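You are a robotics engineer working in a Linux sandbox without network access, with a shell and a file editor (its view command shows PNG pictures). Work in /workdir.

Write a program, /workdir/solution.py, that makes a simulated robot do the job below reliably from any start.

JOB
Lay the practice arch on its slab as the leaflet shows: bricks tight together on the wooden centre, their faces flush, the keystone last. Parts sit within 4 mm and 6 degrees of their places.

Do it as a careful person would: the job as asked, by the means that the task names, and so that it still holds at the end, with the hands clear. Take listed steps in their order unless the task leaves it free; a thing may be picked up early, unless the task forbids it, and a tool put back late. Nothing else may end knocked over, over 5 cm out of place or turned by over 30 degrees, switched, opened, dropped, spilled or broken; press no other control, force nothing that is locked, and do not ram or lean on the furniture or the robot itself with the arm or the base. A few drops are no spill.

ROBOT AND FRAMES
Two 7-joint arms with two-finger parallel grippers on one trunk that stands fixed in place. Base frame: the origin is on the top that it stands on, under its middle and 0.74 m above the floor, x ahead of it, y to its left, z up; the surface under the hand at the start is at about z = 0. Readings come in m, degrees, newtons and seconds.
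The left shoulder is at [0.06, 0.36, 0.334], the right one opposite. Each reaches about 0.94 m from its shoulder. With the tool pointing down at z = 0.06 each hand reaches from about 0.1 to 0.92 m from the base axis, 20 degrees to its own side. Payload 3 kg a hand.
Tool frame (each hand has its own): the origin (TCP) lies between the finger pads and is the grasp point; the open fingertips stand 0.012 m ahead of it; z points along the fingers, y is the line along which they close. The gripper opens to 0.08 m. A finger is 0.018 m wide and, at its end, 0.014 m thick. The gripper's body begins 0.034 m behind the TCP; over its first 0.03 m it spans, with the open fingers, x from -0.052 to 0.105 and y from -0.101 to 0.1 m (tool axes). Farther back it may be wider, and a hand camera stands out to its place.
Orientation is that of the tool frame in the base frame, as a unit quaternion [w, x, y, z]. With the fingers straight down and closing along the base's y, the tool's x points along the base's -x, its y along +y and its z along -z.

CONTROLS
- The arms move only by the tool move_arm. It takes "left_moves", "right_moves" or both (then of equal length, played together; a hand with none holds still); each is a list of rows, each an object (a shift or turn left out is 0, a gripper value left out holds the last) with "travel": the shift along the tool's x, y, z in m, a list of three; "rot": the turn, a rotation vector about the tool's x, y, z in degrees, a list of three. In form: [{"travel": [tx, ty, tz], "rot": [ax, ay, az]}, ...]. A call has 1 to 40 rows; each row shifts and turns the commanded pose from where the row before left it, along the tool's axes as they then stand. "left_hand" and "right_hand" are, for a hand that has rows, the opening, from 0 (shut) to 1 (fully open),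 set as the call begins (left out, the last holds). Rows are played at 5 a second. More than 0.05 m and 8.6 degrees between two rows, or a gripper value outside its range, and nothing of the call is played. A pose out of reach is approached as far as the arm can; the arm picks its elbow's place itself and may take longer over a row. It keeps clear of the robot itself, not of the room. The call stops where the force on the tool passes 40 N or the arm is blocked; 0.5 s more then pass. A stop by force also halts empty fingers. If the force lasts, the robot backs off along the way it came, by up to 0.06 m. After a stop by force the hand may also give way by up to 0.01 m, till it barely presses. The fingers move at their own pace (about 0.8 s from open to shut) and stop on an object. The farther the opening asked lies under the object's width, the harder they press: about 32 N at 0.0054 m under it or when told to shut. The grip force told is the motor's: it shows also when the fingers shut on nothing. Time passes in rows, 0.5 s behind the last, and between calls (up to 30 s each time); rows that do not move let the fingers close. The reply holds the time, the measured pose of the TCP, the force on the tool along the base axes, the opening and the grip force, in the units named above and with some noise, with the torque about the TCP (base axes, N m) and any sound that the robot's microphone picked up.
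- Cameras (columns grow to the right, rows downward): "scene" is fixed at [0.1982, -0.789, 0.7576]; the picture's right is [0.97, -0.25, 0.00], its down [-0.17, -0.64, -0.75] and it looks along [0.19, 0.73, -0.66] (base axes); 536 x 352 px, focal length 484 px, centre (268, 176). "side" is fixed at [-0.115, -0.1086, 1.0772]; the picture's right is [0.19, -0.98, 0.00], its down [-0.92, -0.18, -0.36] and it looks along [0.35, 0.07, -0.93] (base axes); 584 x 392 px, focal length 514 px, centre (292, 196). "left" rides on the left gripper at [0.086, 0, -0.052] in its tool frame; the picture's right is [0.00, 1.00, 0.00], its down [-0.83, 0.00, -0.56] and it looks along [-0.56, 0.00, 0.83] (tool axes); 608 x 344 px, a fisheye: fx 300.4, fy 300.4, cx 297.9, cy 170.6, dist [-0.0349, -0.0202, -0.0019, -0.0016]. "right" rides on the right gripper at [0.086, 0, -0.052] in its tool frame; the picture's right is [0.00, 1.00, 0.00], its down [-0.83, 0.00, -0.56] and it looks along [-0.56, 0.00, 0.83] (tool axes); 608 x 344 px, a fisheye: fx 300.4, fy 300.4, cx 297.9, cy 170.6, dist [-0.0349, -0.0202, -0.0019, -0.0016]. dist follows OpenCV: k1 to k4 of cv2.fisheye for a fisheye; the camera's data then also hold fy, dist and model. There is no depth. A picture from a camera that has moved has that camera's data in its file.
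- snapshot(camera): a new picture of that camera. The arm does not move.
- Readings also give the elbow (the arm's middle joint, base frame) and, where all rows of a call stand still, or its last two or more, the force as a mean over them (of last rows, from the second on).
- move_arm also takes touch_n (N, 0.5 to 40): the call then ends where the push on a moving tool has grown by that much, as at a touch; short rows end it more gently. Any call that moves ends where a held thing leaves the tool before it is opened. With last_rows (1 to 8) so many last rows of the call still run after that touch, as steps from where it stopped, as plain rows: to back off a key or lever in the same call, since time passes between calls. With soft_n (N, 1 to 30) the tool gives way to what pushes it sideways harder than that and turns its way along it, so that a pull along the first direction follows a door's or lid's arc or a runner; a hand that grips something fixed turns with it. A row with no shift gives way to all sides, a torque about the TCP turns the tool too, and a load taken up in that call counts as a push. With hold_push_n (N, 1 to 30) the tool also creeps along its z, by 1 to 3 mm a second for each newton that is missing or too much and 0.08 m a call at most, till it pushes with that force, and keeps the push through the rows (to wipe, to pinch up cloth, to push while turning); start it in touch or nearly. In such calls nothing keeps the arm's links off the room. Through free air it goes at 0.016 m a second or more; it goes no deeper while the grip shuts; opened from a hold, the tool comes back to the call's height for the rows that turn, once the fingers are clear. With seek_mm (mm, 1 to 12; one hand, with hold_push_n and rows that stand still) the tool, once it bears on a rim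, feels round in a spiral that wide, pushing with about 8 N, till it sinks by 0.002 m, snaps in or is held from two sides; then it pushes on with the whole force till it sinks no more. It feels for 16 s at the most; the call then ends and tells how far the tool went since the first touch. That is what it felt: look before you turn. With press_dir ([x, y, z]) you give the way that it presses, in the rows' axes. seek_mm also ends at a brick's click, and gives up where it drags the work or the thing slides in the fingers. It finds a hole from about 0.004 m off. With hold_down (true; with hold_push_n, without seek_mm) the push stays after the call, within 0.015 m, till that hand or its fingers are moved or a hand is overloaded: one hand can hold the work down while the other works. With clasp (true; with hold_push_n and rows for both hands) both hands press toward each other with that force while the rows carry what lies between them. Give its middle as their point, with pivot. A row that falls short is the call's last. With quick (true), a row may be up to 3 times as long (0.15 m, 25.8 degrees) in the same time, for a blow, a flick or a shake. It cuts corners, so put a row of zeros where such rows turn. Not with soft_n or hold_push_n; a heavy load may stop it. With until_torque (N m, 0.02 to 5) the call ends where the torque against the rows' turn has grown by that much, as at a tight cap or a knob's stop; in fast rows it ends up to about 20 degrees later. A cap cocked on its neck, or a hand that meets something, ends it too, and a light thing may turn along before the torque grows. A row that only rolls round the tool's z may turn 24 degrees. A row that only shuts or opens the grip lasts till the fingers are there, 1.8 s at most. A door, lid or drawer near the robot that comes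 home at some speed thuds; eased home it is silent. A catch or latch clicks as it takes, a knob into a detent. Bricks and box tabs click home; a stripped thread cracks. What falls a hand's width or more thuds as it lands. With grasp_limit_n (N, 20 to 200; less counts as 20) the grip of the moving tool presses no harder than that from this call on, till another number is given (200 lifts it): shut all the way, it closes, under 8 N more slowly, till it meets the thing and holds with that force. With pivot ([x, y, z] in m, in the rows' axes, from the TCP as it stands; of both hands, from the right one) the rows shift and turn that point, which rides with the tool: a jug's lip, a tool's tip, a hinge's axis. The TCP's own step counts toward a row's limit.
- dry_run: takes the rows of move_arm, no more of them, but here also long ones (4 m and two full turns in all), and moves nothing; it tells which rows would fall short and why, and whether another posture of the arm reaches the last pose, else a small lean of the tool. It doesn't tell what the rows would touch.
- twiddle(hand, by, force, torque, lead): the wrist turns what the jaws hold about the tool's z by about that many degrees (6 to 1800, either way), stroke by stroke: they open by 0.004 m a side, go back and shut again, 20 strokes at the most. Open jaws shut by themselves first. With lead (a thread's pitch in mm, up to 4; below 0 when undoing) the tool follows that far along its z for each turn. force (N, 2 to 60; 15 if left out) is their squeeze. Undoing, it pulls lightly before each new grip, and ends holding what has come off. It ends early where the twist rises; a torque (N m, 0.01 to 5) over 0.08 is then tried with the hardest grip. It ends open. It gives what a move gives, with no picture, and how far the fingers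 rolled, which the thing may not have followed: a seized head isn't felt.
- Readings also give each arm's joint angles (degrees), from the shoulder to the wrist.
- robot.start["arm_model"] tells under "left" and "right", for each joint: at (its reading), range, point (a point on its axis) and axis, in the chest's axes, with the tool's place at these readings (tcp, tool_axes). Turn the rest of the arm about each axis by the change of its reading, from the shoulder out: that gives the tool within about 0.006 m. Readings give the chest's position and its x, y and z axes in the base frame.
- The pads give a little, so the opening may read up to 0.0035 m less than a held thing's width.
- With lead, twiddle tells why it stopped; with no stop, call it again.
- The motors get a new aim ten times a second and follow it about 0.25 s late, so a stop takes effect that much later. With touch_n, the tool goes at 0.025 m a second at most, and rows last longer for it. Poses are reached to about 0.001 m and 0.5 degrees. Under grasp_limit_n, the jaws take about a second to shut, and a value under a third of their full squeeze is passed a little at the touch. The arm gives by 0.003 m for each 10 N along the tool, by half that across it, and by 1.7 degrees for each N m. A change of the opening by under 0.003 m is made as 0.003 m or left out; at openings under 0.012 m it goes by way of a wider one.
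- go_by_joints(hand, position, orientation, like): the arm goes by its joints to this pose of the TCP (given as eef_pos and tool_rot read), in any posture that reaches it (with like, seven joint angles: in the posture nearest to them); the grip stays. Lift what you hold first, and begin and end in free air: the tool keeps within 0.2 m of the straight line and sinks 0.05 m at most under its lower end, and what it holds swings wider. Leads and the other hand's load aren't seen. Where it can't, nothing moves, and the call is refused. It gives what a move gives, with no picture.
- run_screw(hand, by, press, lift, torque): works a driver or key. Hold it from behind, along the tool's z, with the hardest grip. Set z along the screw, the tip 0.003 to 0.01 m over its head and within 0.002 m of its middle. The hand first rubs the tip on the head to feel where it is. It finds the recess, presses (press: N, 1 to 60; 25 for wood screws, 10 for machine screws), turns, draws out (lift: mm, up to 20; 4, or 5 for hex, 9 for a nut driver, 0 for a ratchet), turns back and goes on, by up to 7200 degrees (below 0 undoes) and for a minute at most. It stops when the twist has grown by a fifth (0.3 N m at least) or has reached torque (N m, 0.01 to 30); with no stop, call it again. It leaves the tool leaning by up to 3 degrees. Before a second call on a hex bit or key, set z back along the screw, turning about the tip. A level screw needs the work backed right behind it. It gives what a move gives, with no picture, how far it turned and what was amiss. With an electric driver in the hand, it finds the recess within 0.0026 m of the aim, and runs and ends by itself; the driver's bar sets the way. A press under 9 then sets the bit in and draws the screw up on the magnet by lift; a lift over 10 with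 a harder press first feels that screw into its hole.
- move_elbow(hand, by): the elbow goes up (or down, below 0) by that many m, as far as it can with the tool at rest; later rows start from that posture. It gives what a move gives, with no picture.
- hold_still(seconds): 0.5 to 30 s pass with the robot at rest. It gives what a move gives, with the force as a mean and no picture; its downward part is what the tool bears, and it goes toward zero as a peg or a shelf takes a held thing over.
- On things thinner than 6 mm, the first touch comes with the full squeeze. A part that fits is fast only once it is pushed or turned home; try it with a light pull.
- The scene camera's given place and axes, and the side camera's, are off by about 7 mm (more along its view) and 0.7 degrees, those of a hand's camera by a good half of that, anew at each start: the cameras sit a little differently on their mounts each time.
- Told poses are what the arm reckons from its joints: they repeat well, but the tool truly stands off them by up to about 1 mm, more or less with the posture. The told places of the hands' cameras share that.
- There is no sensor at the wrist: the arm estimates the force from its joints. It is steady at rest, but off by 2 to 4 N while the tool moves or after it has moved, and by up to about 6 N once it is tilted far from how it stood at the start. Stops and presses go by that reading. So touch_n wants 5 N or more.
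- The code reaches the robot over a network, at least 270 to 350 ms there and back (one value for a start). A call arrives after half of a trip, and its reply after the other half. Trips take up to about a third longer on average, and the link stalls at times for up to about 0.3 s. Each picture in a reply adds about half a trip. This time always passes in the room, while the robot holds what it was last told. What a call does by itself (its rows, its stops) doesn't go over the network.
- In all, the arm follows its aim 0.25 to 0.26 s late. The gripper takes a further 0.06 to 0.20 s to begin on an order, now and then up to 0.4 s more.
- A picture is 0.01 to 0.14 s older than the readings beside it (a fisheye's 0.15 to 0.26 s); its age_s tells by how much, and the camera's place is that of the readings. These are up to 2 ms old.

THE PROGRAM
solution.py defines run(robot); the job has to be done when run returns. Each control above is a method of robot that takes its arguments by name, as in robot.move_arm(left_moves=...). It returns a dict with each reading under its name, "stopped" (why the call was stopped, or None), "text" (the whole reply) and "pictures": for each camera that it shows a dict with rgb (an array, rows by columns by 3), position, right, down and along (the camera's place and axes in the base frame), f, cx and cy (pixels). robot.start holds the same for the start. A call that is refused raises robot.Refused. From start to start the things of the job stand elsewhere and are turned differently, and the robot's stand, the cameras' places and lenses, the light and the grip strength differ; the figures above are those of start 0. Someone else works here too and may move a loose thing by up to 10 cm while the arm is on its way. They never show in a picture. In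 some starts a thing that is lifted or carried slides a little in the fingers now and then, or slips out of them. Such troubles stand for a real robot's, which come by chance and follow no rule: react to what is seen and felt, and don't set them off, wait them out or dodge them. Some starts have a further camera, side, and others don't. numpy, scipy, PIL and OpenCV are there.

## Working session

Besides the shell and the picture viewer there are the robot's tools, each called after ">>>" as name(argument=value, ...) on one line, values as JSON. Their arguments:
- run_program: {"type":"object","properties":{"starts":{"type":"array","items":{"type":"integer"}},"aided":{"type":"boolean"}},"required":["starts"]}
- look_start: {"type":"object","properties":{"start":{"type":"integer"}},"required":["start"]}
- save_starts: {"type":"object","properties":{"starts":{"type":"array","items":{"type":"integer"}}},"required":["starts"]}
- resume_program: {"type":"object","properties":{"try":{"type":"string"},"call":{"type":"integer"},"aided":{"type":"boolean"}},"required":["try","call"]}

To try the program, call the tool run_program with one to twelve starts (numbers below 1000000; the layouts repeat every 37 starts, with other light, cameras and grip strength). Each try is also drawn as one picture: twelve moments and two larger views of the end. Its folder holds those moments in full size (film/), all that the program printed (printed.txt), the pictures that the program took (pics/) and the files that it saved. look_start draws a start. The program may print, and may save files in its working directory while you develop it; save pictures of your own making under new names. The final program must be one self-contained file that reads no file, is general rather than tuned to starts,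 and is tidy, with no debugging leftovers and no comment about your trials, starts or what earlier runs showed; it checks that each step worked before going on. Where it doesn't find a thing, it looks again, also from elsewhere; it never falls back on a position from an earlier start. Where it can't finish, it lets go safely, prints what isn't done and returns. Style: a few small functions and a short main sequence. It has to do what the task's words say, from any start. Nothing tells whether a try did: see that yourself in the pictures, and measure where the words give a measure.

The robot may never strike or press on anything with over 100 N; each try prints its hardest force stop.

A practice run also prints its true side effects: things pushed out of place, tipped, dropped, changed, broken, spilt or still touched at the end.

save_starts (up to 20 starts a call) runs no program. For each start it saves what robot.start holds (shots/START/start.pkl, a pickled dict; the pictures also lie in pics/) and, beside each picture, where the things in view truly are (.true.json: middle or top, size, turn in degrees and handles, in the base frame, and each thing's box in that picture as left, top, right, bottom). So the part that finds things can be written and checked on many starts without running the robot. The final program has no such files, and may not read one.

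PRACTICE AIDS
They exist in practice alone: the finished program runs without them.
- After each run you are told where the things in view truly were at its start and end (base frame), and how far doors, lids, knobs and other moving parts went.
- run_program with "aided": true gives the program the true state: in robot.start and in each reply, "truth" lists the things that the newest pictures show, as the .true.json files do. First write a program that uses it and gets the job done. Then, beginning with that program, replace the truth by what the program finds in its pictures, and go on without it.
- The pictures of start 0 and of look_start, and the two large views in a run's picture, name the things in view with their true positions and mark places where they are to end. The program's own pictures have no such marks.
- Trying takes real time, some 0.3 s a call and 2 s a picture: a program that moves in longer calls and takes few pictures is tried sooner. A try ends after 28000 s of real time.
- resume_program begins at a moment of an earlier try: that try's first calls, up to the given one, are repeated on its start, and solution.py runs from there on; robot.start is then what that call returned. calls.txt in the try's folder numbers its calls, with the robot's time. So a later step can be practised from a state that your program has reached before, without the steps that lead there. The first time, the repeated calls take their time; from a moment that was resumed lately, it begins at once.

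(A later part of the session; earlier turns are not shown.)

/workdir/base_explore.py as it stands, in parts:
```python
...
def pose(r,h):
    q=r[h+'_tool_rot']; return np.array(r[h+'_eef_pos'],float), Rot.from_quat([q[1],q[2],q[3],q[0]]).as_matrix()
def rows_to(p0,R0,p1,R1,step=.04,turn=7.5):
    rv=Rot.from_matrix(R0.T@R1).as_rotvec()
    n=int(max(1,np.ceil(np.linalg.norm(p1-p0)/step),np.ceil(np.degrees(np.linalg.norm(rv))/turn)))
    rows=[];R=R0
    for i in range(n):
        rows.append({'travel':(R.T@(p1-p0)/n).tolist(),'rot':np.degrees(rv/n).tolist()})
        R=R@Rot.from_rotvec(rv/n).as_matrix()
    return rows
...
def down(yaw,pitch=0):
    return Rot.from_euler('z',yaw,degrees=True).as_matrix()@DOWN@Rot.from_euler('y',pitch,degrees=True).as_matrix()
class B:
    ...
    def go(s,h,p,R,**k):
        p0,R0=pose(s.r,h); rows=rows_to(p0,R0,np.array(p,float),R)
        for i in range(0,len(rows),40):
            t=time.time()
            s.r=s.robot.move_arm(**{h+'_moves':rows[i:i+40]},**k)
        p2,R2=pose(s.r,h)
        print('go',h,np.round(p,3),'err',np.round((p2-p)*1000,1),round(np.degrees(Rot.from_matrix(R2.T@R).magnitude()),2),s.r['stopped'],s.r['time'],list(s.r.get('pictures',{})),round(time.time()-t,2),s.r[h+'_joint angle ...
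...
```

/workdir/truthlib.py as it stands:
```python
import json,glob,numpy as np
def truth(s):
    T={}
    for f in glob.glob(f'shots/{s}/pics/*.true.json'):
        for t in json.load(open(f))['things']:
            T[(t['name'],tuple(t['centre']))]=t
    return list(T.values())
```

View /workdir/v/a.png

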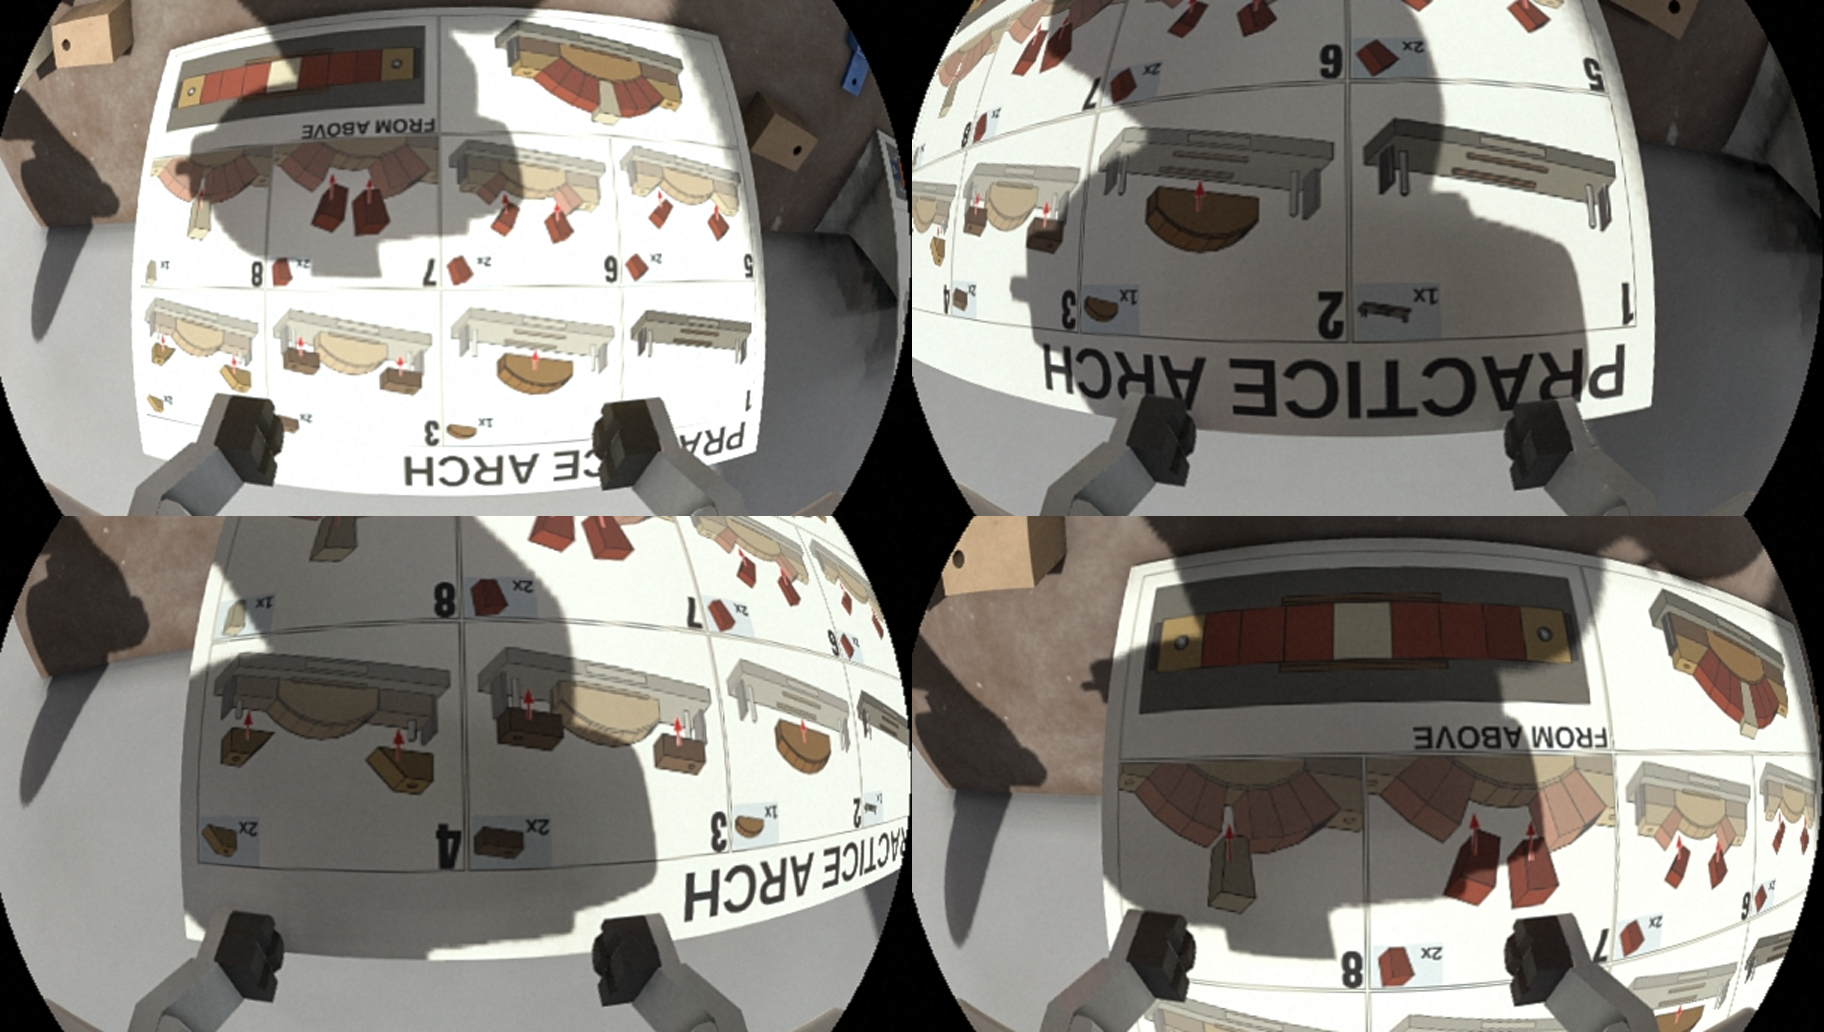

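View /workdir/v/lay.png

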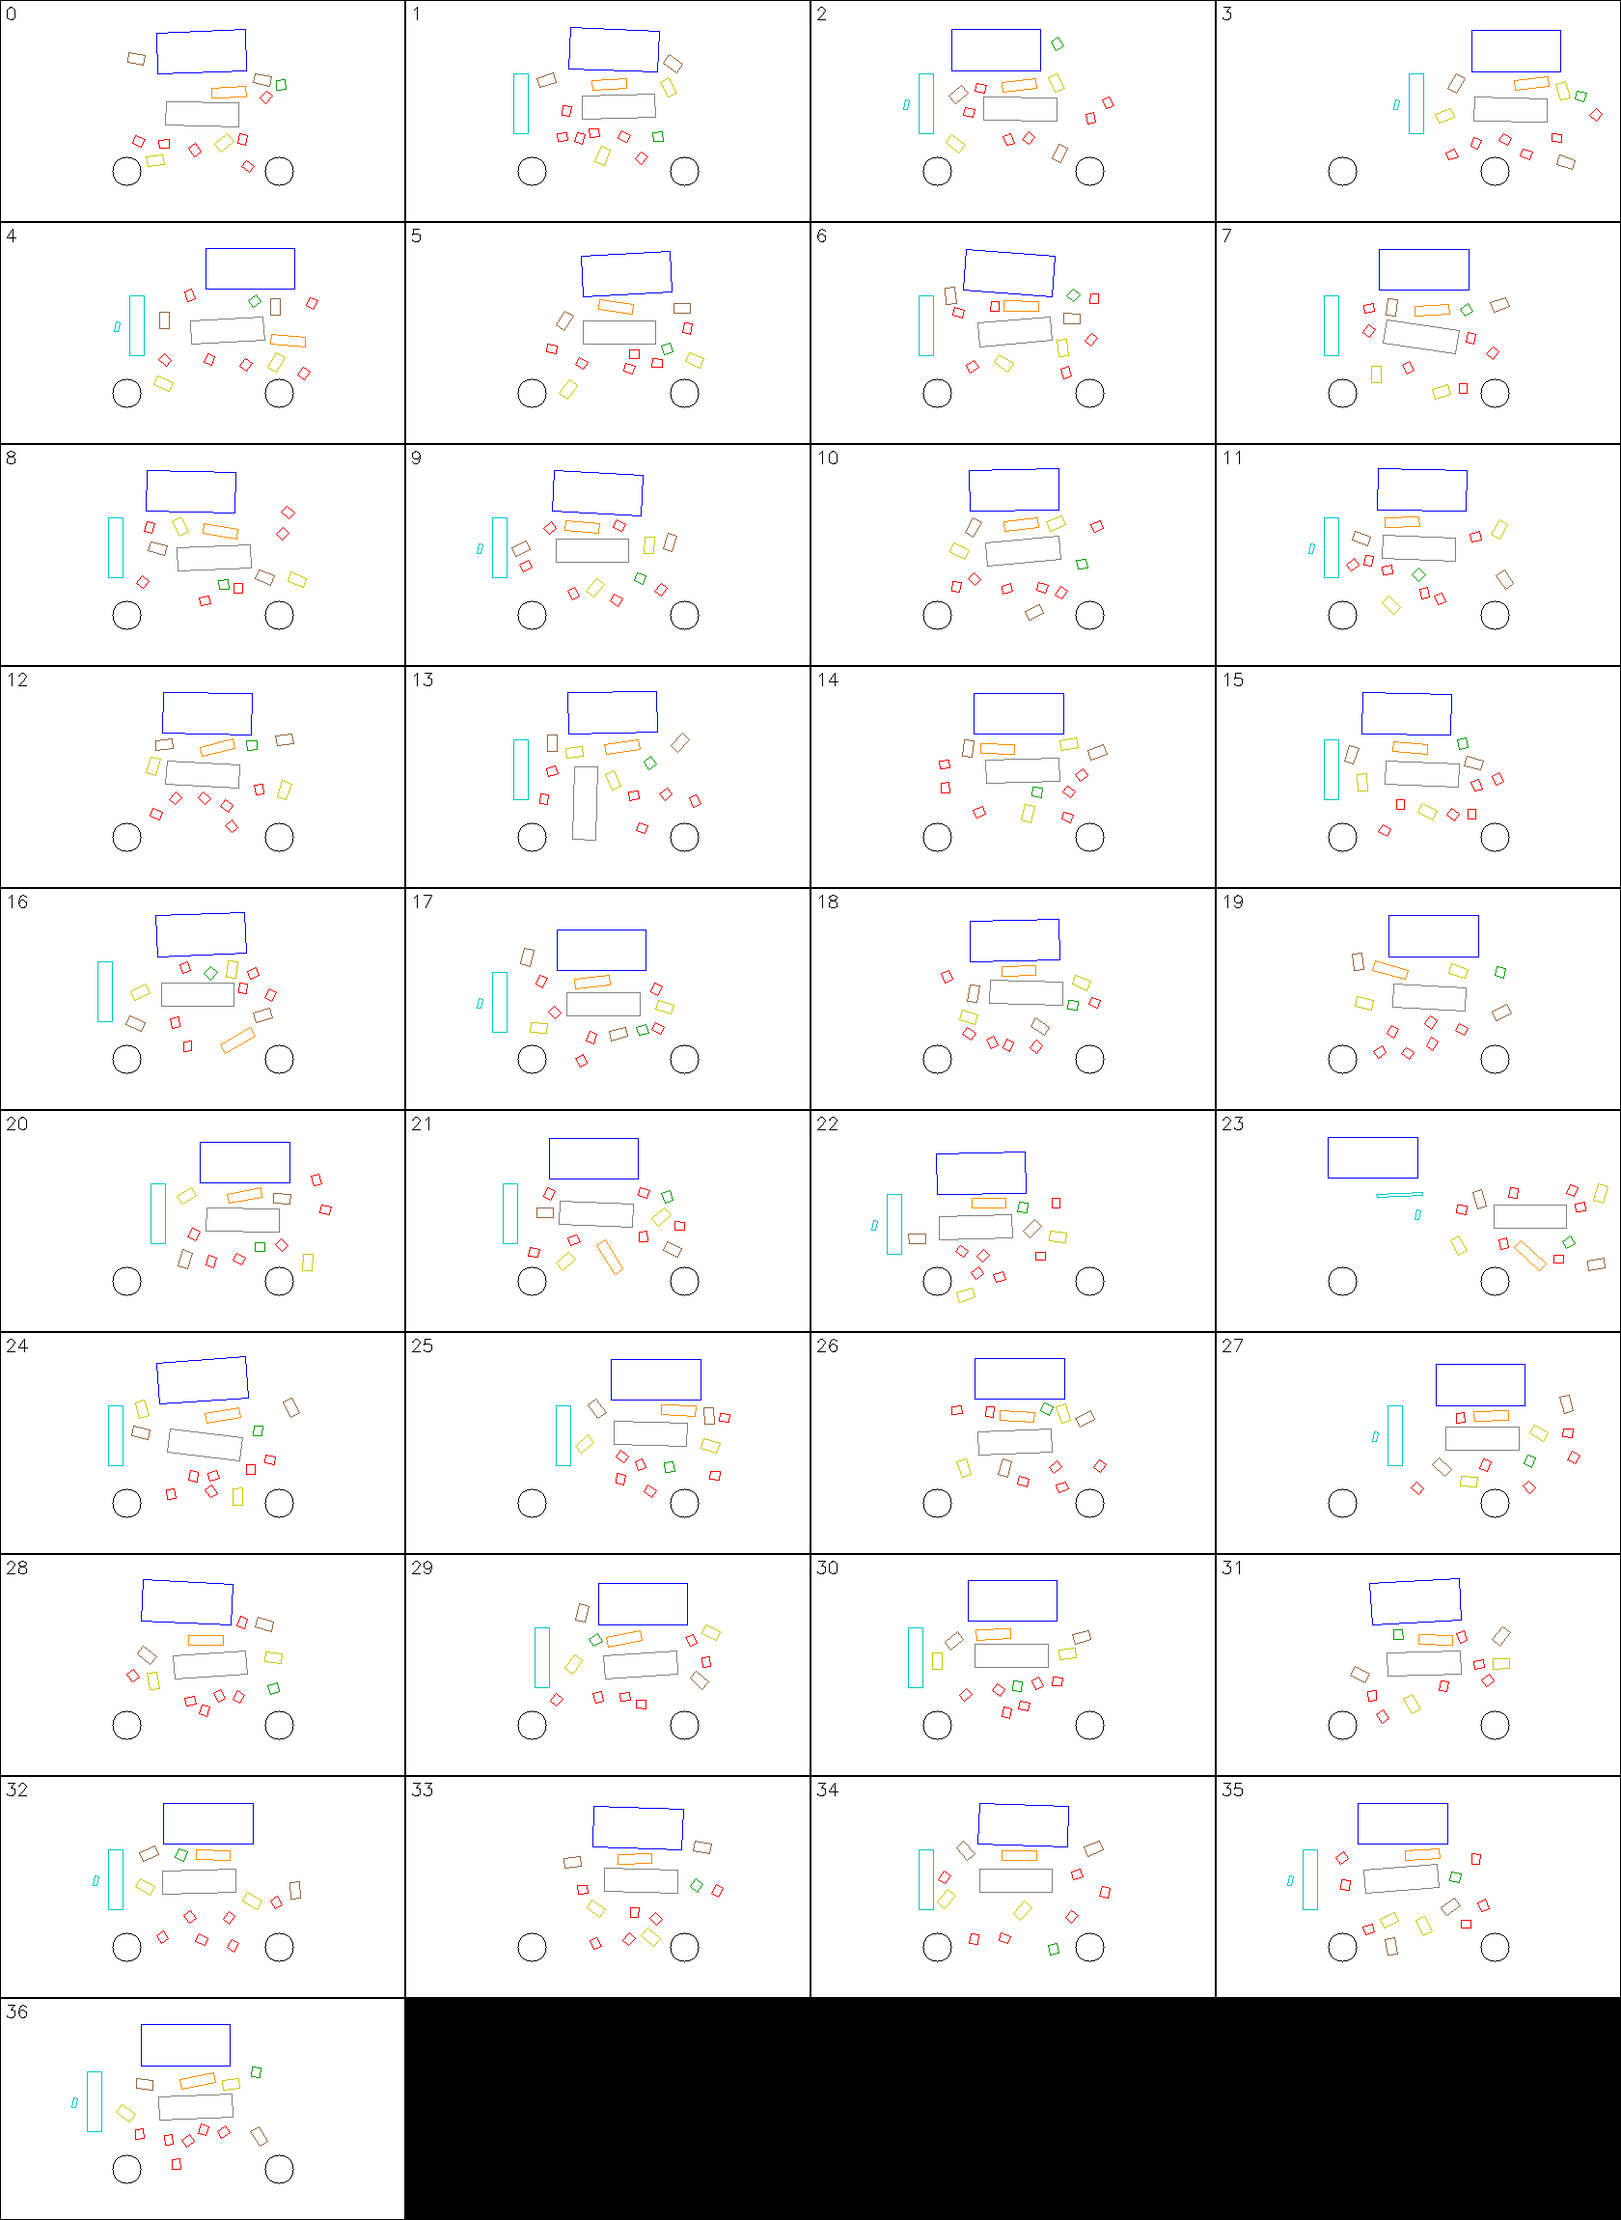

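```bash
cd /workdir && cp solution.py survey_old.py && python - <<'E'
import pickle,numpy as np
s=pickle.load(open('shots/23/start.pkl','rb'))
np.set_printoptions(precision=3,suppress=True)
for k,v in s['arm_model']['right'].items():
    print(k, v if not isinstance(v,list) or not isinstance(v[0],dict) else '\n'+'\n'.join(map(str,v)))
print(s['right_joint angles'])
E
cat base_explore.py > solution.py && cat >> solution.py <<'E'
def run(robot):
    b=B(robot)
    import builtins
    out=open('dry.txt','w')
    for h in('left','right'):
        p,R=pose(b.r,h); b.go(h,[min(p[0],.48),p[1],.38],R)
    b.go('left',[.3,.62,.38],down(-30)); b.go('right',[.42,-.36,.25],down(45))
    p0,R0=pose(b.r,'right'); S=np.array([.06,-.36,0])
    def path(r,az,rel,pitch,z=.035):
        P=[(p0,R0)]
        for f in np.linspace(0,1,6)[1:]:
            a=np.radians(az*f); rr=.36+(r-.36)*f
            P.append((S+[rr*np.cos(a),rr*np.sin(a),.25+(.15-.25)*f],down(45+(az+rel-45)*f,pitch*f)))
        P.append((P[-1][0]*[1,1,0]+[0,0,z],P[-1][1]))
        rows=[]
        for (a,A),(c,C) in zip(P,P[1:]): rows+=rows_to(a,A,c,C,9,170)
        return rows
    for az in(-55,0,60):
      for rel in (0,90,180):
        for r in(.15,.18,.21,.24,.27,.30):
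            t=time.time(); d=robot.dry_run(right_moves=path(r,az,rel,0))
            print(az,rel,r,round(time.time()-t,1),d['text'][:330].replace('\n',' '),file=out)
    for r in(.74,.77,.80,.83):
        d=robot.dry_run(right_moves=path(r,50,0,0)); print('far',r,d['text'][:330],file=out)
    print({k:v for k,v in d.items() if k!='text'},file=out)
    out.close()
E
```

```text
at [-89.09, -18.61, 0.18, 146.2, 0.07, 52.3, -88.84]
range [[-164.0, 164.0], [-99.0, 99.0], [-164.0, 164.0], [6.0, 174.0], [-164.0, 164.0], [-33.0, 179.0], [-209.0, 119.0]]
point [[0.06, -0.36, 0.0], [0.06, -0.36, 0.0], [0.0584, -0.2592, 0.2995], [0.0599, -0.3374, 0.3258], [0.0664, -0.6919, 0.1569], [0.0664, -0.6919, 0.1569], [0.068, -0.7801, 0.0501]]
axis [[0.0, 0.0, 1.0], [0.9999, 0.0158, 0.0], [-0.005, 0.319, 0.9477], [0.9998, 0.0188, -0.001], [0.0143, -0.7922, -0.6101], [0.9998, 0.018, 0.0], [0.0, -0.0017, -1.0]]
slides [False, False, False, False, False, False, False]
tcp [0.068, -0.7802, -0.0499]
tool_axes [[-1.0, 0.0022, 0.0], [0.0022, 1.0, -0.0017], [0.0, -0.0017, -1.0]]
[-89.1, -18.6, 0.2, 146.2, 0.1, 52.3, -88.8]
```

>>> run_program(starts=[23])

```text
start 23: the program ran to its end; ended at 28 s after 62 calls; force stops 0; side effects: none; picture: runs/008_start23/film.png
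truly, at the start (base frame, m): arch slab middle [0.362, -0.525, 0.045], turned -90.0 degrees; arch centre middle [0.18, -0.524, 0.034], turned 47.0 degrees; pier brick middle [0.445, -0.287, 0.017], turned -163.0 degrees; skewback middle [0.228, -0.187, 0.019], turned -151.0 degrees; pier brick middle [0.139, -0.837, 0.017], turned 98.0 degrees; skewback middle [0.473, -0.857, 0.019], turned 164.0 degrees; arch brick middle [0.475, -0.447, 0.028], turned -98.0 degrees; arch brick middle [0.237, -0.4, 0.028], turned -81.0 degrees; arch brick middle [0.396, -0.202, 0.028], turned -7.0 degrees; arch brick middle [0.486, -0.723, 0.028], turned 69.0 degrees; arch brick middle [0.164, -0.66, 0.028], turned 178.0 degrees; arch brick middle [0.408, -0.76, 0.028], turned -173.0 degrees; keystone middle [0.242, -0.706, 0.036], turned -148.0 degrees; mould wall middle [0.467, 0.09, 0.025], turned 92.0 degrees; leaflet middle [0.641, 0.215, 0.133], turned -90.0 degrees; wing nut middle [0.372, 0.005, 0.012], turned -10.0 degrees
truly, at the end (base frame, m): arch slab middle [0.362, -0.525, 0.045], turned -90.0 degrees; arch centre middle [0.18, -0.524, 0.034], turned 47.0 degrees; pier brick middle [0.445, -0.287, 0.017], turned -163.0 degrees; skewback middle [0.228, -0.187, 0.019], turned -151.0 degrees; pier brick middle [0.139, -0.837, 0.017], turned 98.0 degrees; skewback middle [0.473, -0.857, 0.019], turned 164.0 degrees; arch brick middle [0.475, -0.447, 0.028], turned -98.0 degrees; arch brick middle [0.237, -0.4, 0.028], turned -81.0 degrees; arch brick middle [0.396, -0.202, 0.028], turned -7.0 degrees; arch brick middle [0.486, -0.723, 0.028], turned 69.0 degrees; arch brick middle [0.164, -0.66, 0.028], turned 178.0 degrees; arch brick middle [0.408, -0.76,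 0.028], turned -173.0 degrees; keystone middle [0.242, -0.706, 0.036], turned -148.0 degrees; leaflet middle [0.632, -0.527, 0.133], turned -91.0 degrees; divider middle [0.272, 0.529, 0.031], turned -90.0 degrees; filling collar middle [0.377, -0.09, 0.01], turned 0.0 degrees
go left [ 0.48  -0.006  0.38 ] err [-1.2  0.  -0.5] 0.16 None 1.3 [] 1.16 [34.3, -0.5, 6.8, 112.1, -0.3, 68.2, 41.1]
go right [ 0.068 -0.78   0.38 ] err [0.1 0.  0.3] 0.11 None 2.7 [] 1.28 [-87.5, -24.3, -1.3, 136.6, -0.5, 67.6, -88.3]
go left [0.3  0.62 0.38] err [-0.3  0.2 -0.4] 0.19 None 7.0 [] 3.43 [9.1, -54.0, -43.6, 143.8, -34.2, 82.8, -45.0]
go right [ 0.42 -0.36  0.25] err [-0.7 -0.1  0.8] 0.46 None 10.8 [] 3.6 [-45.2, -37.2, 46.8, 156.9, 32.1, 55.6, -69.6]
```

```bash
cd /workdir && cut -c1-260 runs/008_start23/dry.txt | sed 's/the right hand//; s/right hand would fall short/SHORT/; s/every row is in reach/OK/'
```

```text
-55 0 0.15 0.9 SHORT: row 3, 4, 5, 6 (row 3: joint 2, 4 at its end (1 is at the shoulder); short by 0.021 m and 6.0 degrees; no clear posture reaches the last pose from here)
-55 0 0.18 1.1 SHORT: row 4, 5, 6 (row 4: joint 2, 4 at its end (1 is at the shoulder); short by 0.055 m and 18.0 degrees; no clear posture reaches the last pose from here; it does with the tool turned by [5.0, 30.0, 0.0] degrees about th
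-55 0 0.21 0.8 SHORT: row 4, 5, 6 (row 4: joint 2, 4 at its end (1 is at the shoulder); short by 0.025 m and 8.0 degrees; another posture of the arm reaches the last pose)
-55 0 0.24 0.7 SHORT: row 5, 6 (row 5: joint 2, 4 at its end (1 is at the shoulder); short by 0.037 m and 13.0 degrees; another posture of the arm reaches the last pose)
-55 0 0.27 0.3 OK
-55 0 0.3 0.8 OK
-55 90 0.15 0.9 SHORT: row 3, 4, 5, 6 (row 3: joint 2, 4 at its end (1 is at the shoulder); short by 0.021 m and 1.0 degrees; no clear posture reaches the last pose from here)
-55 90 0.18 0.7 SHORT: row 4, 5, 6 (row 4: joint 2, 4 at its end (1 is at the shoulder); short by 0.055 m and 2.0 degrees; no clear posture reaches the last pose from here; it does with the tool turned by [12.0, 9.0, 0.0] degrees about th
-55 90 0.21 0.6 SHORT: row 4, 5, 6 (row 4: joint 2, 4 at its end (1 is at the shoulder); short by 0.025 m and 1.0 degrees; another posture of the arm reaches the last pose)
-55 90 0.24 0.9 SHORT: row 5, 6 (row 5: joint 2, 4 at its end (1 is at the shoulder); short by 0.038 m and 1.0 degrees; another posture of the arm reaches the last pose)
-55 90 0.27 0.4 OK
-55 90 0.3 0.4 OK
-55 180 0.15 0.6 SHORT: row 3, 4, 5, 6 (row 3: joint 2, 4 at its end (1 is at the shoulder); short by 0.021 m and 5.0 degrees; another posture of the arm reaches the last pose)
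-55 180 0.18 0.6 SHORT: row 4, 5, 6 (row 4: joint 2, 4 at its end (1 is at the shoulder); short by 0.055 m and 14.0 degrees; another posture of the arm reaches the last pose)
-55 180 0.21 0.8 SHORT: row 4, 5, 6 (row 4: joint 2, 4 at its end (1 is at the shoulder); short by 0.025 m and 6.0 degrees; another posture of the arm reaches the last pose)
-55 180 0.24 0.8 SHORT: row 5, 6 (row 5: joint 4, 7 at its end (1 is at the shoulder); short by 0.043 m and 12.0 degrees; another posture of the arm reaches the last pose)
-55 180 0.27 0.7 SHORT: row 5, 6 (row 5: joint 4, 7 at its end (1 is at the shoulder); short by 0.018 m and 5.0 degrees; another posture of the arm reaches the last pose)
-55 180 0.3 0.3 OK
0 0 0.15 0.7 SHORT: row 3, 4, 5, 6 (row 3: the arm would meet the robot's body; short by 0.029 m and 5.0 degrees; no clear posture reaches the last pose from here)
0 0 0.18 0.8 SHORT: row 3, 4, 5, 6 (row 3: the arm would meet the robot's body; short by 0.012 m and 3.0 degrees; no clear posture reaches the last pose from here; it does with the tool turned by [-21.0, 21.0, 0.0] degrees about the base 
0 0 0.21 0.6 SHORT: row 4, 5, 6 (row 4: the arm would meet the robot's body; short by 0.029 m and 7.0 degrees; another posture of the arm reaches the last pose)
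0 0 0.24 0.6 SHORT: row 5, 6 (row 5: the arm would meet the robot's body; short by 0.033 m and 9.0 degrees; another posture of the arm reaches the last pose)
0 0 0.27 0.9 OK
0 0 0.3 0.4 OK
0 90 0.15 0.7 SHORT: row 3, 4, 5, 6 (row 3: the arm would meet the robot's body; short by 0.029 m and 5.0 degrees; no clear posture reaches the last pose from here)
0 90 0.18 0.6 SHORT: row 3, 4, 5, 6 (row 3: the arm would meet the robot's body; short by 0.012 m and 3.0 degrees; no clear posture reaches the last pose from here; it does with the tool turned by [-21.0, 21.0, 0.0] degrees about the base
0 90 0.21 0.7 SHORT: row 4, 5, 6 (row 4: the arm would meet the robot's body; short by 0.029 m and 7.0 degrees; another posture of the arm reaches the last pose)
0 90 0.24 0.6 SHORT: row 5, 6 (row 5: the arm would meet the robot's body; short by 0.033 m and 9.0 degrees; another posture of the arm reaches the last pose)
0 90 0.27 0.3 OK
0 90 0.3 0.3 OK
0 180 0.15 0.7 SHORT: row 3, 4, 5, 6 (row 3: the arm would meet the robot's body; short by 0.029 m and 17.0 degrees; no clear posture reaches the last pose from here; it does with the tool turned by [-11.0, 11.0, 0.0] degrees about the ba
0 180 0.18 0.8 SHORT: row 3, 4, 5, 6 (row 3: the arm would meet the robot's body; short by 0.012 m and 8.0 degrees; another posture of the arm reaches the last pose)
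0 180 0.21 0.8 SHORT: row 4, 5, 6 (row 4: the arm would meet the robot's body; short by 0.029 m and 22.0 degrees; another posture of the arm reaches the last pose)
0 180 0.24 0.9 SHORT: row 5, 6 (row 5: the arm would meet the robot's body; short by 0.033 m and 28.0 degrees; another posture of the arm reaches the last pose)
0 180 0.27 0.9 SHORT: row 5, 6 (row 5: joint 4, 7 at its end (1 is at the shoulder); short by 0.009 m and 7.0 degrees; another posture of the arm reaches the last pose)
0 180 0.3 0.4 OK
60 0 0.15 0.7 SHORT: row 3, 4, 5, 6 (row 3: joint 2, 4 at its end (1 is at the shoulder); short by 0.023 m and 1.0 degrees; no clear posture reaches the last pose from here)
60 0 0.18 0.6 SHORT: row 4, 5, 6 (row 4: joint 2, 4 at its end (1 is at the shoulder); short by 0.059 m and 3.0 degrees; no clear posture reaches the last pose from here; it does with the tool turned by [-29.0, -8.0, 0.0] degrees about th
60 0 0.21 0.6 SHORT: row 4, 5, 6 (row 4: joint 2, 4 at its end (1 is at the shoulder); short by 0.027 m and 1.0 degrees; no clear posture reaches the last pose from here; it does with the tool turned by [-14.0, -4.0, 0.0] degrees about th
60 0 0.24 0.6 SHORT: row 5, 6 (row 5: joint 2, 4 at its end (1 is at the shoulder); short by 0.041 m and 3.0 degrees; another posture of the arm reaches the last pose)
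60 0 0.27 0.8 OK
60 0 0.3 0.4 OK
60 90 0.15 0.6 SHORT: row 3, 4, 5, 6 (row 3: joint 2, 4 at its end (1 is at the shoulder); short by 0.023 m and 7.0 degrees; no clear posture reaches the last pose from here)
60 90 0.18 0.7 SHORT: row 4, 5, 6 (row 4: joint 2, 4 at its end (1 is at the shoulder); short by 0.059 m and 19.0 degrees; no clear posture reaches the last pose from here; it does with the tool turned by [-26.0, 15.0, 0.0] degrees about 
60 90 0.21 0.6 SHORT: row 4, 5, 6 (row 4: joint 2, 4 at its end (1 is at the shoulder); short by 0.027 m and 9.0 degrees; another posture of the arm reaches the last pose)
60 90 0.24 0.6 SHORT: row 5, 6 (row 5: joint 2, 4 at its end (1 is at the shoulder); short by 0.039 m and 13.0 degrees; another posture of the arm reaches the last pose)
60 90 0.27 0.3 OK
60 90 0.3 0.8 OK
60 180 0.15 0.6 SHORT: row 3, 4, 5, 6 (row 3: joint 2, 4 at its end (1 is at the shoulder); short by 0.022 m and 12.0 degrees; no clear posture reaches the last pose from here; it does with the tool turned by [-14.0, -4.0, 0.0] degrees ab
60 180 0.18 0.7 SHORT: row 4, 5, 6 (row 4: joint 2, 4 at its end (1 is at the shoulder); short by 0.059 m and 35.0 degrees; another posture of the arm reaches the last pose)
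60 180 0.21 0.7 SHORT: row 4, 5, 6 (row 4: joint 2, 4 at its end (1 is at the shoulder); short by 0.027 m and 16.0 degrees; another posture of the arm reaches the last pose)
60 180 0.24 0.7 SHORT: row 5, 6 (row 5: joint 4, 7 at its end (1 is at the shoulder); short by 0.046 m and 29.0 degrees; another posture of the arm reaches the last pose)
60 180 0.27 0.9 SHORT: row 5, 6 (row 5: joint 4, 7 at its end (1 is at the shoulder); short by 0.019 m and 12.0 degrees; another posture of the arm reaches the last pose)
60 180 0.3 0.3 OK
far 0.74 OK
far 0.77 OK
far 0.8 OK
far 0.83 SHORT: row 5, 6 (row 5: the arm is stretched; short by 0.037 m and 0.0 degrees; no clear posture reaches the last pose from here)
{'stopped': None, 'SHORT': 'row 5, 6 (row 5: the arm is stretched; short by 0.037 m and 0.0 degrees; no clear posture reaches the last pose from here)', 'pictures': {}}
```

```bash
mkdir -p /workdir/src && cd /workdir && cat > src/a_geometry.py <<'E'
"""Lays the practice arch on its slab: centre, piers, skewbacks, bricks in pairs, keystone.

Things are modelled as convex solids and located by fitting their edges to pictures from the
hand cameras. Lengths are in metres, angles in degrees, poses are 4 x 4 matrices.
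"""
import itertools
from collections import namedtuple

import cv2
import numpy as np
from numpy.linalg import inv, norm
from scipy.ndimage import maximum_filter
from scipy.spatial import ConvexHull
from scipy.spatial.transform import Rotation

MM = 0.001


# ---------------------------------------------------------------- poses and shapes

def frame(x=0.0, y=0.0, z=0.0, yaw=0.0, pitch=0.0, roll=0.0):
    pose = np.eye(4)
    pose[:3, :3] = Rotation.from_euler("ZYX", [yaw, pitch, roll], degrees=True).as_matrix()
    pose[:3, 3] = x, y, z
    return pose


def apply(pose, points):
    return points @ pose[:3, :3].T + pose[:3, 3]


def nudged(pose, step):
    """The pose after a shift and a turn (radians), both along its own axes."""
    change = frame(*step[:3])
    change[:3, :3] = Rotation.from_rotvec(step[3:]).as_matrix()
    return pose @ change


def step_to(pose, other):
    """The step with which nudged() leads from one pose to the other."""
    change = inv(pose) @ other
    return np.r_[change[:3, 3], Rotation.from_matrix(change[:3, :3]).as_rotvec()]


def apart(pose, other):
    """Distance and angle between two poses."""
    step = step_to(pose, other)
    return norm(step[:3]), np.degrees(norm(step[3:]))


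def unit(vectors):
    return vectors / (norm(vectors, axis=-1, keepdims=True) + 1e-12)


def prism(outline, y0, y1):
    return np.array([(x, y, z) for y in (y0, y1) for x, z in outline]) * MM


def block(x0, x1, y0, y1, z0, z1):
    return prism([(x0, z0), (x1, z0), (x1, z1), (x0, z1)], y0, y1)


def ring(x, radius, z, count=16):
    angle = np.arange(count) * 2 * np.pi / count
    return np.c_[x + radius * np.cos(angle), radius * np.sin(angle), np.full(count, z)] * MM


class Shape:
    """Convex solids with points along their edges, each with its direction and two face normals."""

    def __init__(self, solids, rims=(), spacing=3 * MM):
        self.corners, self.planes, edges = np.vstack(solids), [], []
        for corners in solids:
            hull = ConvexHull(corners)
            self.planes.append(np.unique(hull.equations.round(7), axis=0))
            for i, k in np.ndindex(hull.neighbors.shape):
                j = hull.neighbors[i, k]
                first, second = hull.equations[[i, j], :3]
                if j > i and first @ second < 1 - 1e-6:
                    edges.append((*corners[np.delete(hull.simplices[i], k)], first, second))
        for rim, normal in rims:
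            edges += [(a, b, normal, normal) for a, b in zip(rim, np.roll(rim, 1, 0))]
        samples = []
        for a, b, first, second in edges:
            count = max(1, round(norm(b - a) / spacing))
            samples += [(a + (b - a) * (i + 0.5) / count, unit(b - a), first, second) for i in range(count)]
        self.points, self.along, self.first, self.second = np.array(samples).transpose(1, 0, 2)
        bend = (self.first * self.second).sum(1)
        self.rounded = (bend > 0.9) & (bend < 1 - 1e-9)
        self.middle = (self.corners.min(0) + self.corners.max(0)) / 2
        self.radius = norm(self.corners - self.middle, axis=1).max()

    def distance(self, points):
        """A lower bound of the distance to the nearest of the points; negative if one is inside."""
        points = points[norm(points - self.middle, axis=1) < self.radius + 0.03]
        return min((points @ p[:, :3].T + p[:, 3]).max(1).min(initial=0.03) for p in self.planes)

    def hides(self, points, eye):
        hidden = np.zeros(len(points), bool)
        for planes in self.planes:
            rate = (eye - points) @ planes[:, :3].T + 1e-15
            reach = -(points @ planes[:, :3].T + planes[:, 3] + 0.4 * MM) / rate
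            hidden |= np.where(rate < 0, reach, 0).max(1, initial=0) < np.where(rate > 0, reach, 1).min(1, initial=1)
        return hidden


def brick_shape(outline, hole=False):
    top = max(z for _, z in outline)
    rims = [(ring(19, 6, top), (0, 0, 1)), (ring(19, 6, 0), (0, 0, -1))] if hole else []
    return Shape([prism(outline, -22.85, 22.85)], rims)


def slab_shape():
    solids = [block(-171.5, 171.5, -54.7, 54.7, 0, 26)]
    for s in (1, -1):
        solids += [block(s * 161, s * 166.6, -20, 20, 26, 82.5), block(-60, 60, s * 24.4, s * 29.2, 26, 31),
                   np.vstack([ring(s * 140, 5.1, 26), ring(s * 140, 5.1, 84.5), ring(s * 140, 3.4, 89)])]
    return Shape(solids, spacing=4 * MM)


def finger_solids(width):
    return [np.array([(x, s * (width / MM / 2 + y), z) for x in (-10.5, 10.5) for y, z in outline]) * MM
            for s in (1, -1)
            for outline in ([(0, 12), (14, 12), (16, -8), (0, -8)], [(0, -8), (16, -8), (27, -26), (27, -36), (0, -36)])]


WEDGE = 90 / 7
CROWN = [(115.5 * np.sin(a), 115.5 * np.cos(a) - 47.9) for a in np.radians(WEDGE * np.arange(3.5, -4, -1))]
SHAPES = {
    "slab": slab_shape(),
    "leaflet": Shape([prism([(-97, 0), (97, 0), (94, 265)], -210, 210)], spacing=8 * MM),
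    "centre": brick_shape([(-80.3, 0), (80.3, 0)] + CROWN),
    "pier": brick_shape([(-38.8, 0), (38.8, 0), (38.8, 34), (-38.8, 34)], hole=True),
    "skewback": brick_shape([(-38.6, 0), (38.6, 0), (38.6, 38.5), (0, 38.5)], hole=True),
    "brick": brick_shape([(-12.8, 0), (12.8, 0), (19.05, 55), (-19.05, 55)]),
    "keystone": brick_shape([(-12.8, 0), (12.8, 0), (20.85, 71), (-20.85, 71)]),
}


class Thing:
    def __init__(self, kind, pose):
        self.kind, self.shape, self.pose = kind, SHAPES[kind], pose

    @property
    def middle(self):
        return apply(self.pose, self.shape.middle)
E
cat > src/b_vision.py <<'E'


# ---------------------------------------------------------------- seeing

class View:
    """One picture of a hand camera. The mount is that camera's correction, shared by its views."""

    def __init__(self, picture, mount, width):
        self.lens, self.mount = picture, mount
        self.told = frame(*picture["position"])
        self.told[:3, :3] = Rotation.from_matrix(np.c_[picture["right"], picture["down"], picture["along"]]).as_matrix()
        self.image = cv2.GaussianBlur(picture["rgb"].astype(np.float32), (0, 0), 0.6)
        self.fingers = Shape(finger_solids(width), spacing=1)

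    @property
    def pose(self):
        return nudged(self.told, self.mount)

    @property
    def tool(self):
        return self.pose @ inv(CAMERA)

    def project(self, points):
        """Pixels of the points, and which of them lie in the picture."""
        local = apply(inv(self.pose), points)
        angle = np.arctan2(norm(local[..., :2], axis=-1), local[..., 2])
        bent = angle * np.polyval([*self.lens["dist"][::-1], 1], np.minimum(angle, 1.2) ** 2)
        pixels = unit(local[..., :2]) * (self.lens["f"] * bent)[..., None] + (self.lens["cx"], self.lens["cy"])
        inside = (angle < 0.98) & ((pixels > 4) & (pixels < np.array(self.image.shape[1::-1]) - 5)).all(-1)
        return pixels, inside

    def sample(self, pixels):
        return cv2.remap(self.image, pixels.astype(np.float32), None, cv2.INTER_CUBIC, borderMode=cv2.BORDER_REPLICATE)

    def open_to(self, points, things):
        """Which of the points neither the fingers nor the things hide."""
        eye, hidden = self.pose[:3, 3], np.zeros(len(points), bool)
        rays = unit(points - eye)
        for shape, pose in [(self.fingers, self.tool)] + [(t.shape, t.pose) for t in things]:
            near = norm(np.cross(apply(pose, shape.middle) - eye, rays), axis=1) < shape.radius
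            if near.any():
                back = inv(pose)
                hidden[near] |= shape.hides(apply(back, points[near]), apply(back, eye))
        return ~hidden


CAMERA = frame(0.086, 0, -0.052, pitch=-34) @ frame(yaw=90)
Edges = namedtuple("Edges", "points slope offset weight")


def find_edges(view, thing, scene, reach):
    """Looks within reach pixels of the thing's visible edges for edges in the picture."""
    shape, eye = thing.shape, view.pose[:3, 3]
    sight = unit(apply(inv(thing.pose), eye) - shape.points)
    low, high = np.sort([(shape.first * sight).sum(1), (shape.second * sight).sum(1)], axis=0)
    points = apply(thing.pose, shape.points)
    pixels, shown = view.project(points)
    shown &= np.where(shape.rounded, low * high < 0, (high > 0.1) & ((low < 0) | (low > 0.1)))
    shown &= (points[:, 2] > 2 * MM) | (thing.kind != "slab")
    shown[shown] = view.open_to(points[shown], [thing] + [t for t in scene if t is not thing])
    if not shown.any():
        return Edges(np.zeros((0, 3)), np.zeros((0, 3)), np.zeros(0), np.zeros(0))
    points, pixels = points[shown], pixels[shown]
    rates = (view.project(points[:, None] + np.eye(3) * 1e-5)[0] - pixels[:, None]) / 1e-5
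    along = unit(np.einsum("nk,nki->ni", shape.along[shown] @ thing.pose[:3, :3].T, rates))
    across = along[:, ::-1] * (1, -1)
    steps = np.arange(-reach - 1, reach + 1.01, 0.25)
    line = pixels[:, None] + across[:, None] * steps[:, None]
    before, middle, after = (view.sample(line + k * along[:, None]) for k in (-1.2, 0, 1.2))
    profile = (before + middle + after) / 3
    contrast = norm(profile[:, 4:] - profile[:, :-4], axis=2)
    lengthwise = norm(after - before, axis=2)[:, 3:-3] / 2.4
    left, here, right, steps = contrast[:, :-2], contrast[:, 1:-1], contrast[:, 2:], steps[3:-3]
    strength = (here - 2 * lengthwise) / (0.05 * profile[:, 3:-3].mean(2) + 4)
    strength = np.clip(strength, 0, 2) * ((here > left) & (here >= right))
    best = np.arange(len(points)), (strength * np.exp(-1.5 * (steps / reach) ** 2)).argmax(1)
    peak = 0.125 * (left - right)[best] / np.minimum((left - 2 * here + right)[best], -1e-6)
    weight = np.minimum(strength[best], 1) * np.where(points[:, 2] < 2 * MM, 0.5, 1)
    return Edges(points, np.einsum("ni,nki->nk", across, rates), steps[best[1]] + np.clip(peak, -0.2, 0.2), weight)


def pull(edges, pose):
    """How the edges move across themselves in the picture as the pose is nudged."""
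    slope = edges.slope @ pose[:3, :3]
    return np.c_[slope, np.cross(apply(inv(pose), edges.points), slope)]


def resting(thing):
    """The ways in which a thing on a level surface can move, as steps of its pose (one per column)."""
    ways = np.zeros((6, 6))
    ways[:3, :2], ways[3:, 2] = thing.pose[:2, :3].T * 0.02, thing.pose[2, :3] * 0.3
    return ways


def fit(things, views, scene=(), reaches=(8, 5, 3, 2, 1.5), ways=resting, mounts=()):
    """Moves the things, and the cameras on the mounts given, till their edges meet those seen."""
    count = len(things) + len(mounts)
    for reach in reaches:
        moves = [ways(t) for t in things] + [np.diag([0.003] * 3 + [0.007] * 3)] * len(mounts)
        rows, offsets, weights = [], [], []
        for view, (i, thing) in itertools.product(views, enumerate(things)):
            edges = find_edges(view, thing, [*scene, *(t for t in things if t not in scene)], reach)
            row = np.zeros((len(edges.points), count, 6))
            row[:, i] = pull(edges, thing.pose) @ moves[i]
            for j, mount in enumerate(mounts, len(things)):
                if mount is view.mount:
                    row[:, j] = -pull(edges, view.pose) @ moves[j]
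            rows.append(row.reshape(-1, 6 * count))
            offsets.append(edges.offset)
            weights.append(edges.weight)
        rows, offsets, weights = np.vstack(rows), np.concatenate(offsets), np.concatenate(weights)
        step = np.zeros(6 * count)
        for softness in (2, 1, 0.5, 0.25, 0.2, 0.2):
            weighted = rows.T * weights / (1 + ((offsets - rows @ step) / (softness * reach)) ** 2)
            step = np.linalg.solve(weighted @ rows + np.eye(6 * count) * reach ** 2, weighted @ offsets)
        steps = [move @ part for move, part in zip(moves, step.reshape(-1, 6))]
        for thing, change in zip(things, steps):
            thing.pose = nudged(thing.pose, change)
        for mount, change in zip(mounts, steps[len(things):]):
            mount += change


def agreement(thing, views, scene=(), blur=0.8):
    """The share of the thing's visible edges that the pictures bear out."""
    found = total = 0
    for view in views:
        edges = find_edges(view, thing, scene, 2 * blur)
        found += edges.weight @ np.exp(-0.5 * (edges.offset / blur) ** 2)
        total += np.where(edges.points[:, 2] < 2 * MM, 0.5, 1).sum()
    return found / (total + 10)


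class EdgeMap:
    """Edges of several views laid over each other on level planes, where only true ones coincide."""

    def __init__(self, views, low, high, cell=3 * MM):
        self.views, self.cell, self.planes = views, cell, {}
        self.grid = np.stack(np.meshgrid(*(np.arange(a, b, cell) for a, b in zip(low, high)), indexing="ij"), -1)

    def plane(self, level):
        """Edge directions at that height, with doubled angles so that opposite gradients add up."""
        if level not in self.planes:
            points = np.dstack([self.grid, np.full(self.grid.shape[:2], level * self.cell)])
            edges, cover = 0, 0.7
            for view in self.views:
                pixels, inside = view.project(points)
                inside[inside] = view.open_to(points[inside], [])
                inside = cv2.erode(inside.astype(np.float32), np.ones((3, 3)))
                inside *= np.clip(0.45 / norm(points - view.pose[:3, 3], axis=2), 0, 1) ** 4
                image = np.log(np.maximum(view.sample(pixels), 0) + 12)
                image = 3 * image - 2 * image.mean(2, keepdims=True)
                rise = ((cv2.Sobel(image, -1, 0, 1) + 1j * cv2.Sobel(image, -1, 1, 0)) ** 2).sum(2)
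                edges, cover = edges + inside * rise / (abs(rise) + 0.8), cover + inside
            self.planes[level] = (edges / cover).astype(np.complex64)
        return self.planes[level]

    def search(self, kind, rest, count):
        """The likeliest poses for a thing of that kind that rests in that way."""
        shape = SHAPES[kind]
        points, along = apply(rest, shape.points), shape.along @ rest[:3, :3].T
        upper = np.maximum(shape.first @ rest[2, :3], shape.second @ rest[2, :3]) > 0.5
        upper = np.flatnonzero(upper & ~shape.rounded & (abs(along[:, 2]) < 0.3))
        upper = upper[::max(1, len(upper) // 50)]
        pad, size = int(2 * shape.radius / self.cell), self.grid.shape[:2]
        levels = np.round(points[upper, 2] / self.cell).astype(int)
        planes = {level: np.pad(self.plane(level), pad) for level in set(levels)}
        best, yaws = np.full(size, -np.inf), np.zeros(size)
        for yaw in np.arange(0, 360, min(10, np.degrees(1.5 * self.cell / shape.radius))):
            turn = frame(yaw=yaw)
            shifts = np.round(apply(turn, points[upper])[:, :2] / self.cell).astype(int) + pad
            phases = -(unit(apply(turn, along[upper])[:, :2]) @ (1, -1j)).astype(np.complex64) ** 2
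            score = sum(planes[level][i:i + size[0], j:j + size[1]] * phase
                        for level, (i, j), phase in zip(levels, shifts, phases)).real
            yaws[score > best], best = yaw, np.maximum(best, score)
        peaks = np.argwhere(best == maximum_filter(best, 7))
        peaks = peaks[np.argsort(-best[tuple(peaks.T)])[:count]]
        self.last = best / len(upper)
        return [Thing(kind, frame(*self.grid[i, j], 0, yaws[i, j]) @ rest) for i, j in peaks]
E
cat > dev.py <<'E'
import glob, pickle, time, numpy as np, json, re
src=''.join(open(f).read() for f in sorted(glob.glob('/workdir/src/[a-z]_*.py')))
open('/workdir/built.py','w').write(src)
from built import *
from truthlib import truth
np.set_printoptions(precision=2,suppress=True,linewidth=180)
NAME={'arch slab':'slab','arch centre':'centre','pier brick':'pier','skewback':'skewback','arch brick':'brick','keystone':'keystone','leaflet':'leaflet'}
def true_things(T):
    return [Thing(NAME[t['name']],frame(*t['centre'][:2],0,t['yaw']+(90 if t['name']=='leaflet' else 0))) for t in T if t['name'] in NAME]
def survey_views(s):
    L=pickle.load(open(f'/workdir/runs/007_start{s}/log.pkl','rb')); M={'left':np.zeros(6),'right':np.zeros(6)}
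    return [View(l['pic'],M[l['hand']],.08) for l in L],M,L
def draw(view,things,reach=2,z=3,scene=None):
    im=cv2.resize(view.lens['rgb'][...,::-1],None,fx=z,fy=z,interpolation=cv2.INTER_CUBIC)
    for t in things:
        e=find_edges(view,t,things if scene is None else scene,reach)
        for u,o,w in zip(view.project(e.points)[0],e.offset,e.weight):
            cv2.circle(im,tuple(np.round((u+.5)*z-.5).astype(int)),1,(255,0,0) if w<.2 else (0,255,0) if abs(o)<.6 else (0,0,255),-1)
    return im
def yaw_of(T): return np.degrees(np.arctan2(T[1,0],T[0,0]))
E
cat > t1.py <<'E'
from dev import *
V,M,L=survey_views(0)
p,R=L[0]['pose']; T=np.eye(4);T[:3,:3]=R;T[:3,3]=p
print(step_to(T@CAMERA,V[0].told)*1000)
t=time.time(); E=EdgeMap(V,(-.1,-1),(.8,.8)); E.plane(9); print(time.time()-t)
for k in ('slab','leaflet','centre','pier','skewback','brick','keystone'):
    t=time.time(); C=E.search(k,np.eye(4),8); print(k,round(time.time()-t,1))
    for c in C:
        i=np.round((c.pose[:2,3]-(-.1,-1))/.003).astype(int)
        print('  ',c.pose[:2,3]*100,round(yaw_of(c.pose)),E.last[tuple(i)].round(2))
E
python t1.py
```

```text
[-0.17 -0.24 -0.05 -2.22  0.12 -1.66]
0.7511065006256104
slab 5.9
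   [32.9  0.2] -89 0.51
   [32.9 -3.1] -89 0.38
   [57.8 -7.6] 92 0.26
   [57.8 -3.4] 92 0.26
   [ 21.2 -78.7] 0 0.25
   [57.5 -6.1] -87 0.25
   [32.9  9.5] 89 0.25
   [ 57.8 -11.5] 92 0.25
leaflet 6.4
   [ 14.3 -70.6] -90 0.42
   [ 12.8 -70.6] -90 0.41
   [ 16.1 -70.6] -90 0.41
   [ 19.4 -70.6] -90 0.41
   [ 29.6 -70.6] -90 0.41
   [ 17.6 -70.6] -90 0.4
   [ 27.5 -70.6] -91 0.4
   [ 21.5 -70.6] -90 0.4
centre 5.6
   [ 42.8 -12.1] -91 0.59
   [42.8 -9.4] -91 0.49
   [55.1 58.1] 92 0.46
   [33.2  0.2] -91 0.45
   [37.7 41. ] 3 0.44
   [ 43.1 -15.7] -91 0.43
   [54.8 -8.8] -88 0.41
   [55.1 59.9] 95 0.41
pier 1.6
   [ 48.8 -28. ] -103 0.46
   [58.4 30.8] 80 0.39
   [55.7 -5.8] 91 0.37
   [ 56.  -13.9] 91 0.34
   [43.1 -8.2] 91 0.33
   [55.7 -7.3] 91 0.33
   [ 43.4 -16.9] 91 0.32
   [32.9 -1.6] 91 0.32
skewback 2.2
   [ 48.8 -27.7] -101 0.35
   [18.8 -9.7] -48 0.34
   [ 48.2 -31.3] 79 0.31
   [13.4  5.9] -54 0.31
   [15.8  2.9] 127 0.31
   [10.4 22.7] -85 0.3
   [58.1 58.1] 180 0.29
   [34.7  3.5] 180 0.28
brick 1.6
   [15.5  4.1] 121 0.57
   [ 41.  -29.8] -131 0.51
   [19.7 30.2] -23 0.48
   [ 20.9 -18.4] 76 0.45
   [  8.3 -21.1] 140 0.42
   [18.2 18.5] 0 0.41
   [ 43.1 -16.6] 89 0.38
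   [ 47.  -36.4] -86 0.38
keystone 1.6
   [ 46.7 -36.7] 93 0.45
   [ 43.1 -11.2] 0 0.4
   [42.5 -7. ] 93 0.39
   [ 43.1 -13.9] 0 0.38
   [ 43.1 -16.6] 0 0.38
   [42.8 -8.8] 0 0.38
   [19.7 18.8] 0 0.38
   [20.9 30.2] 159 0.36
```

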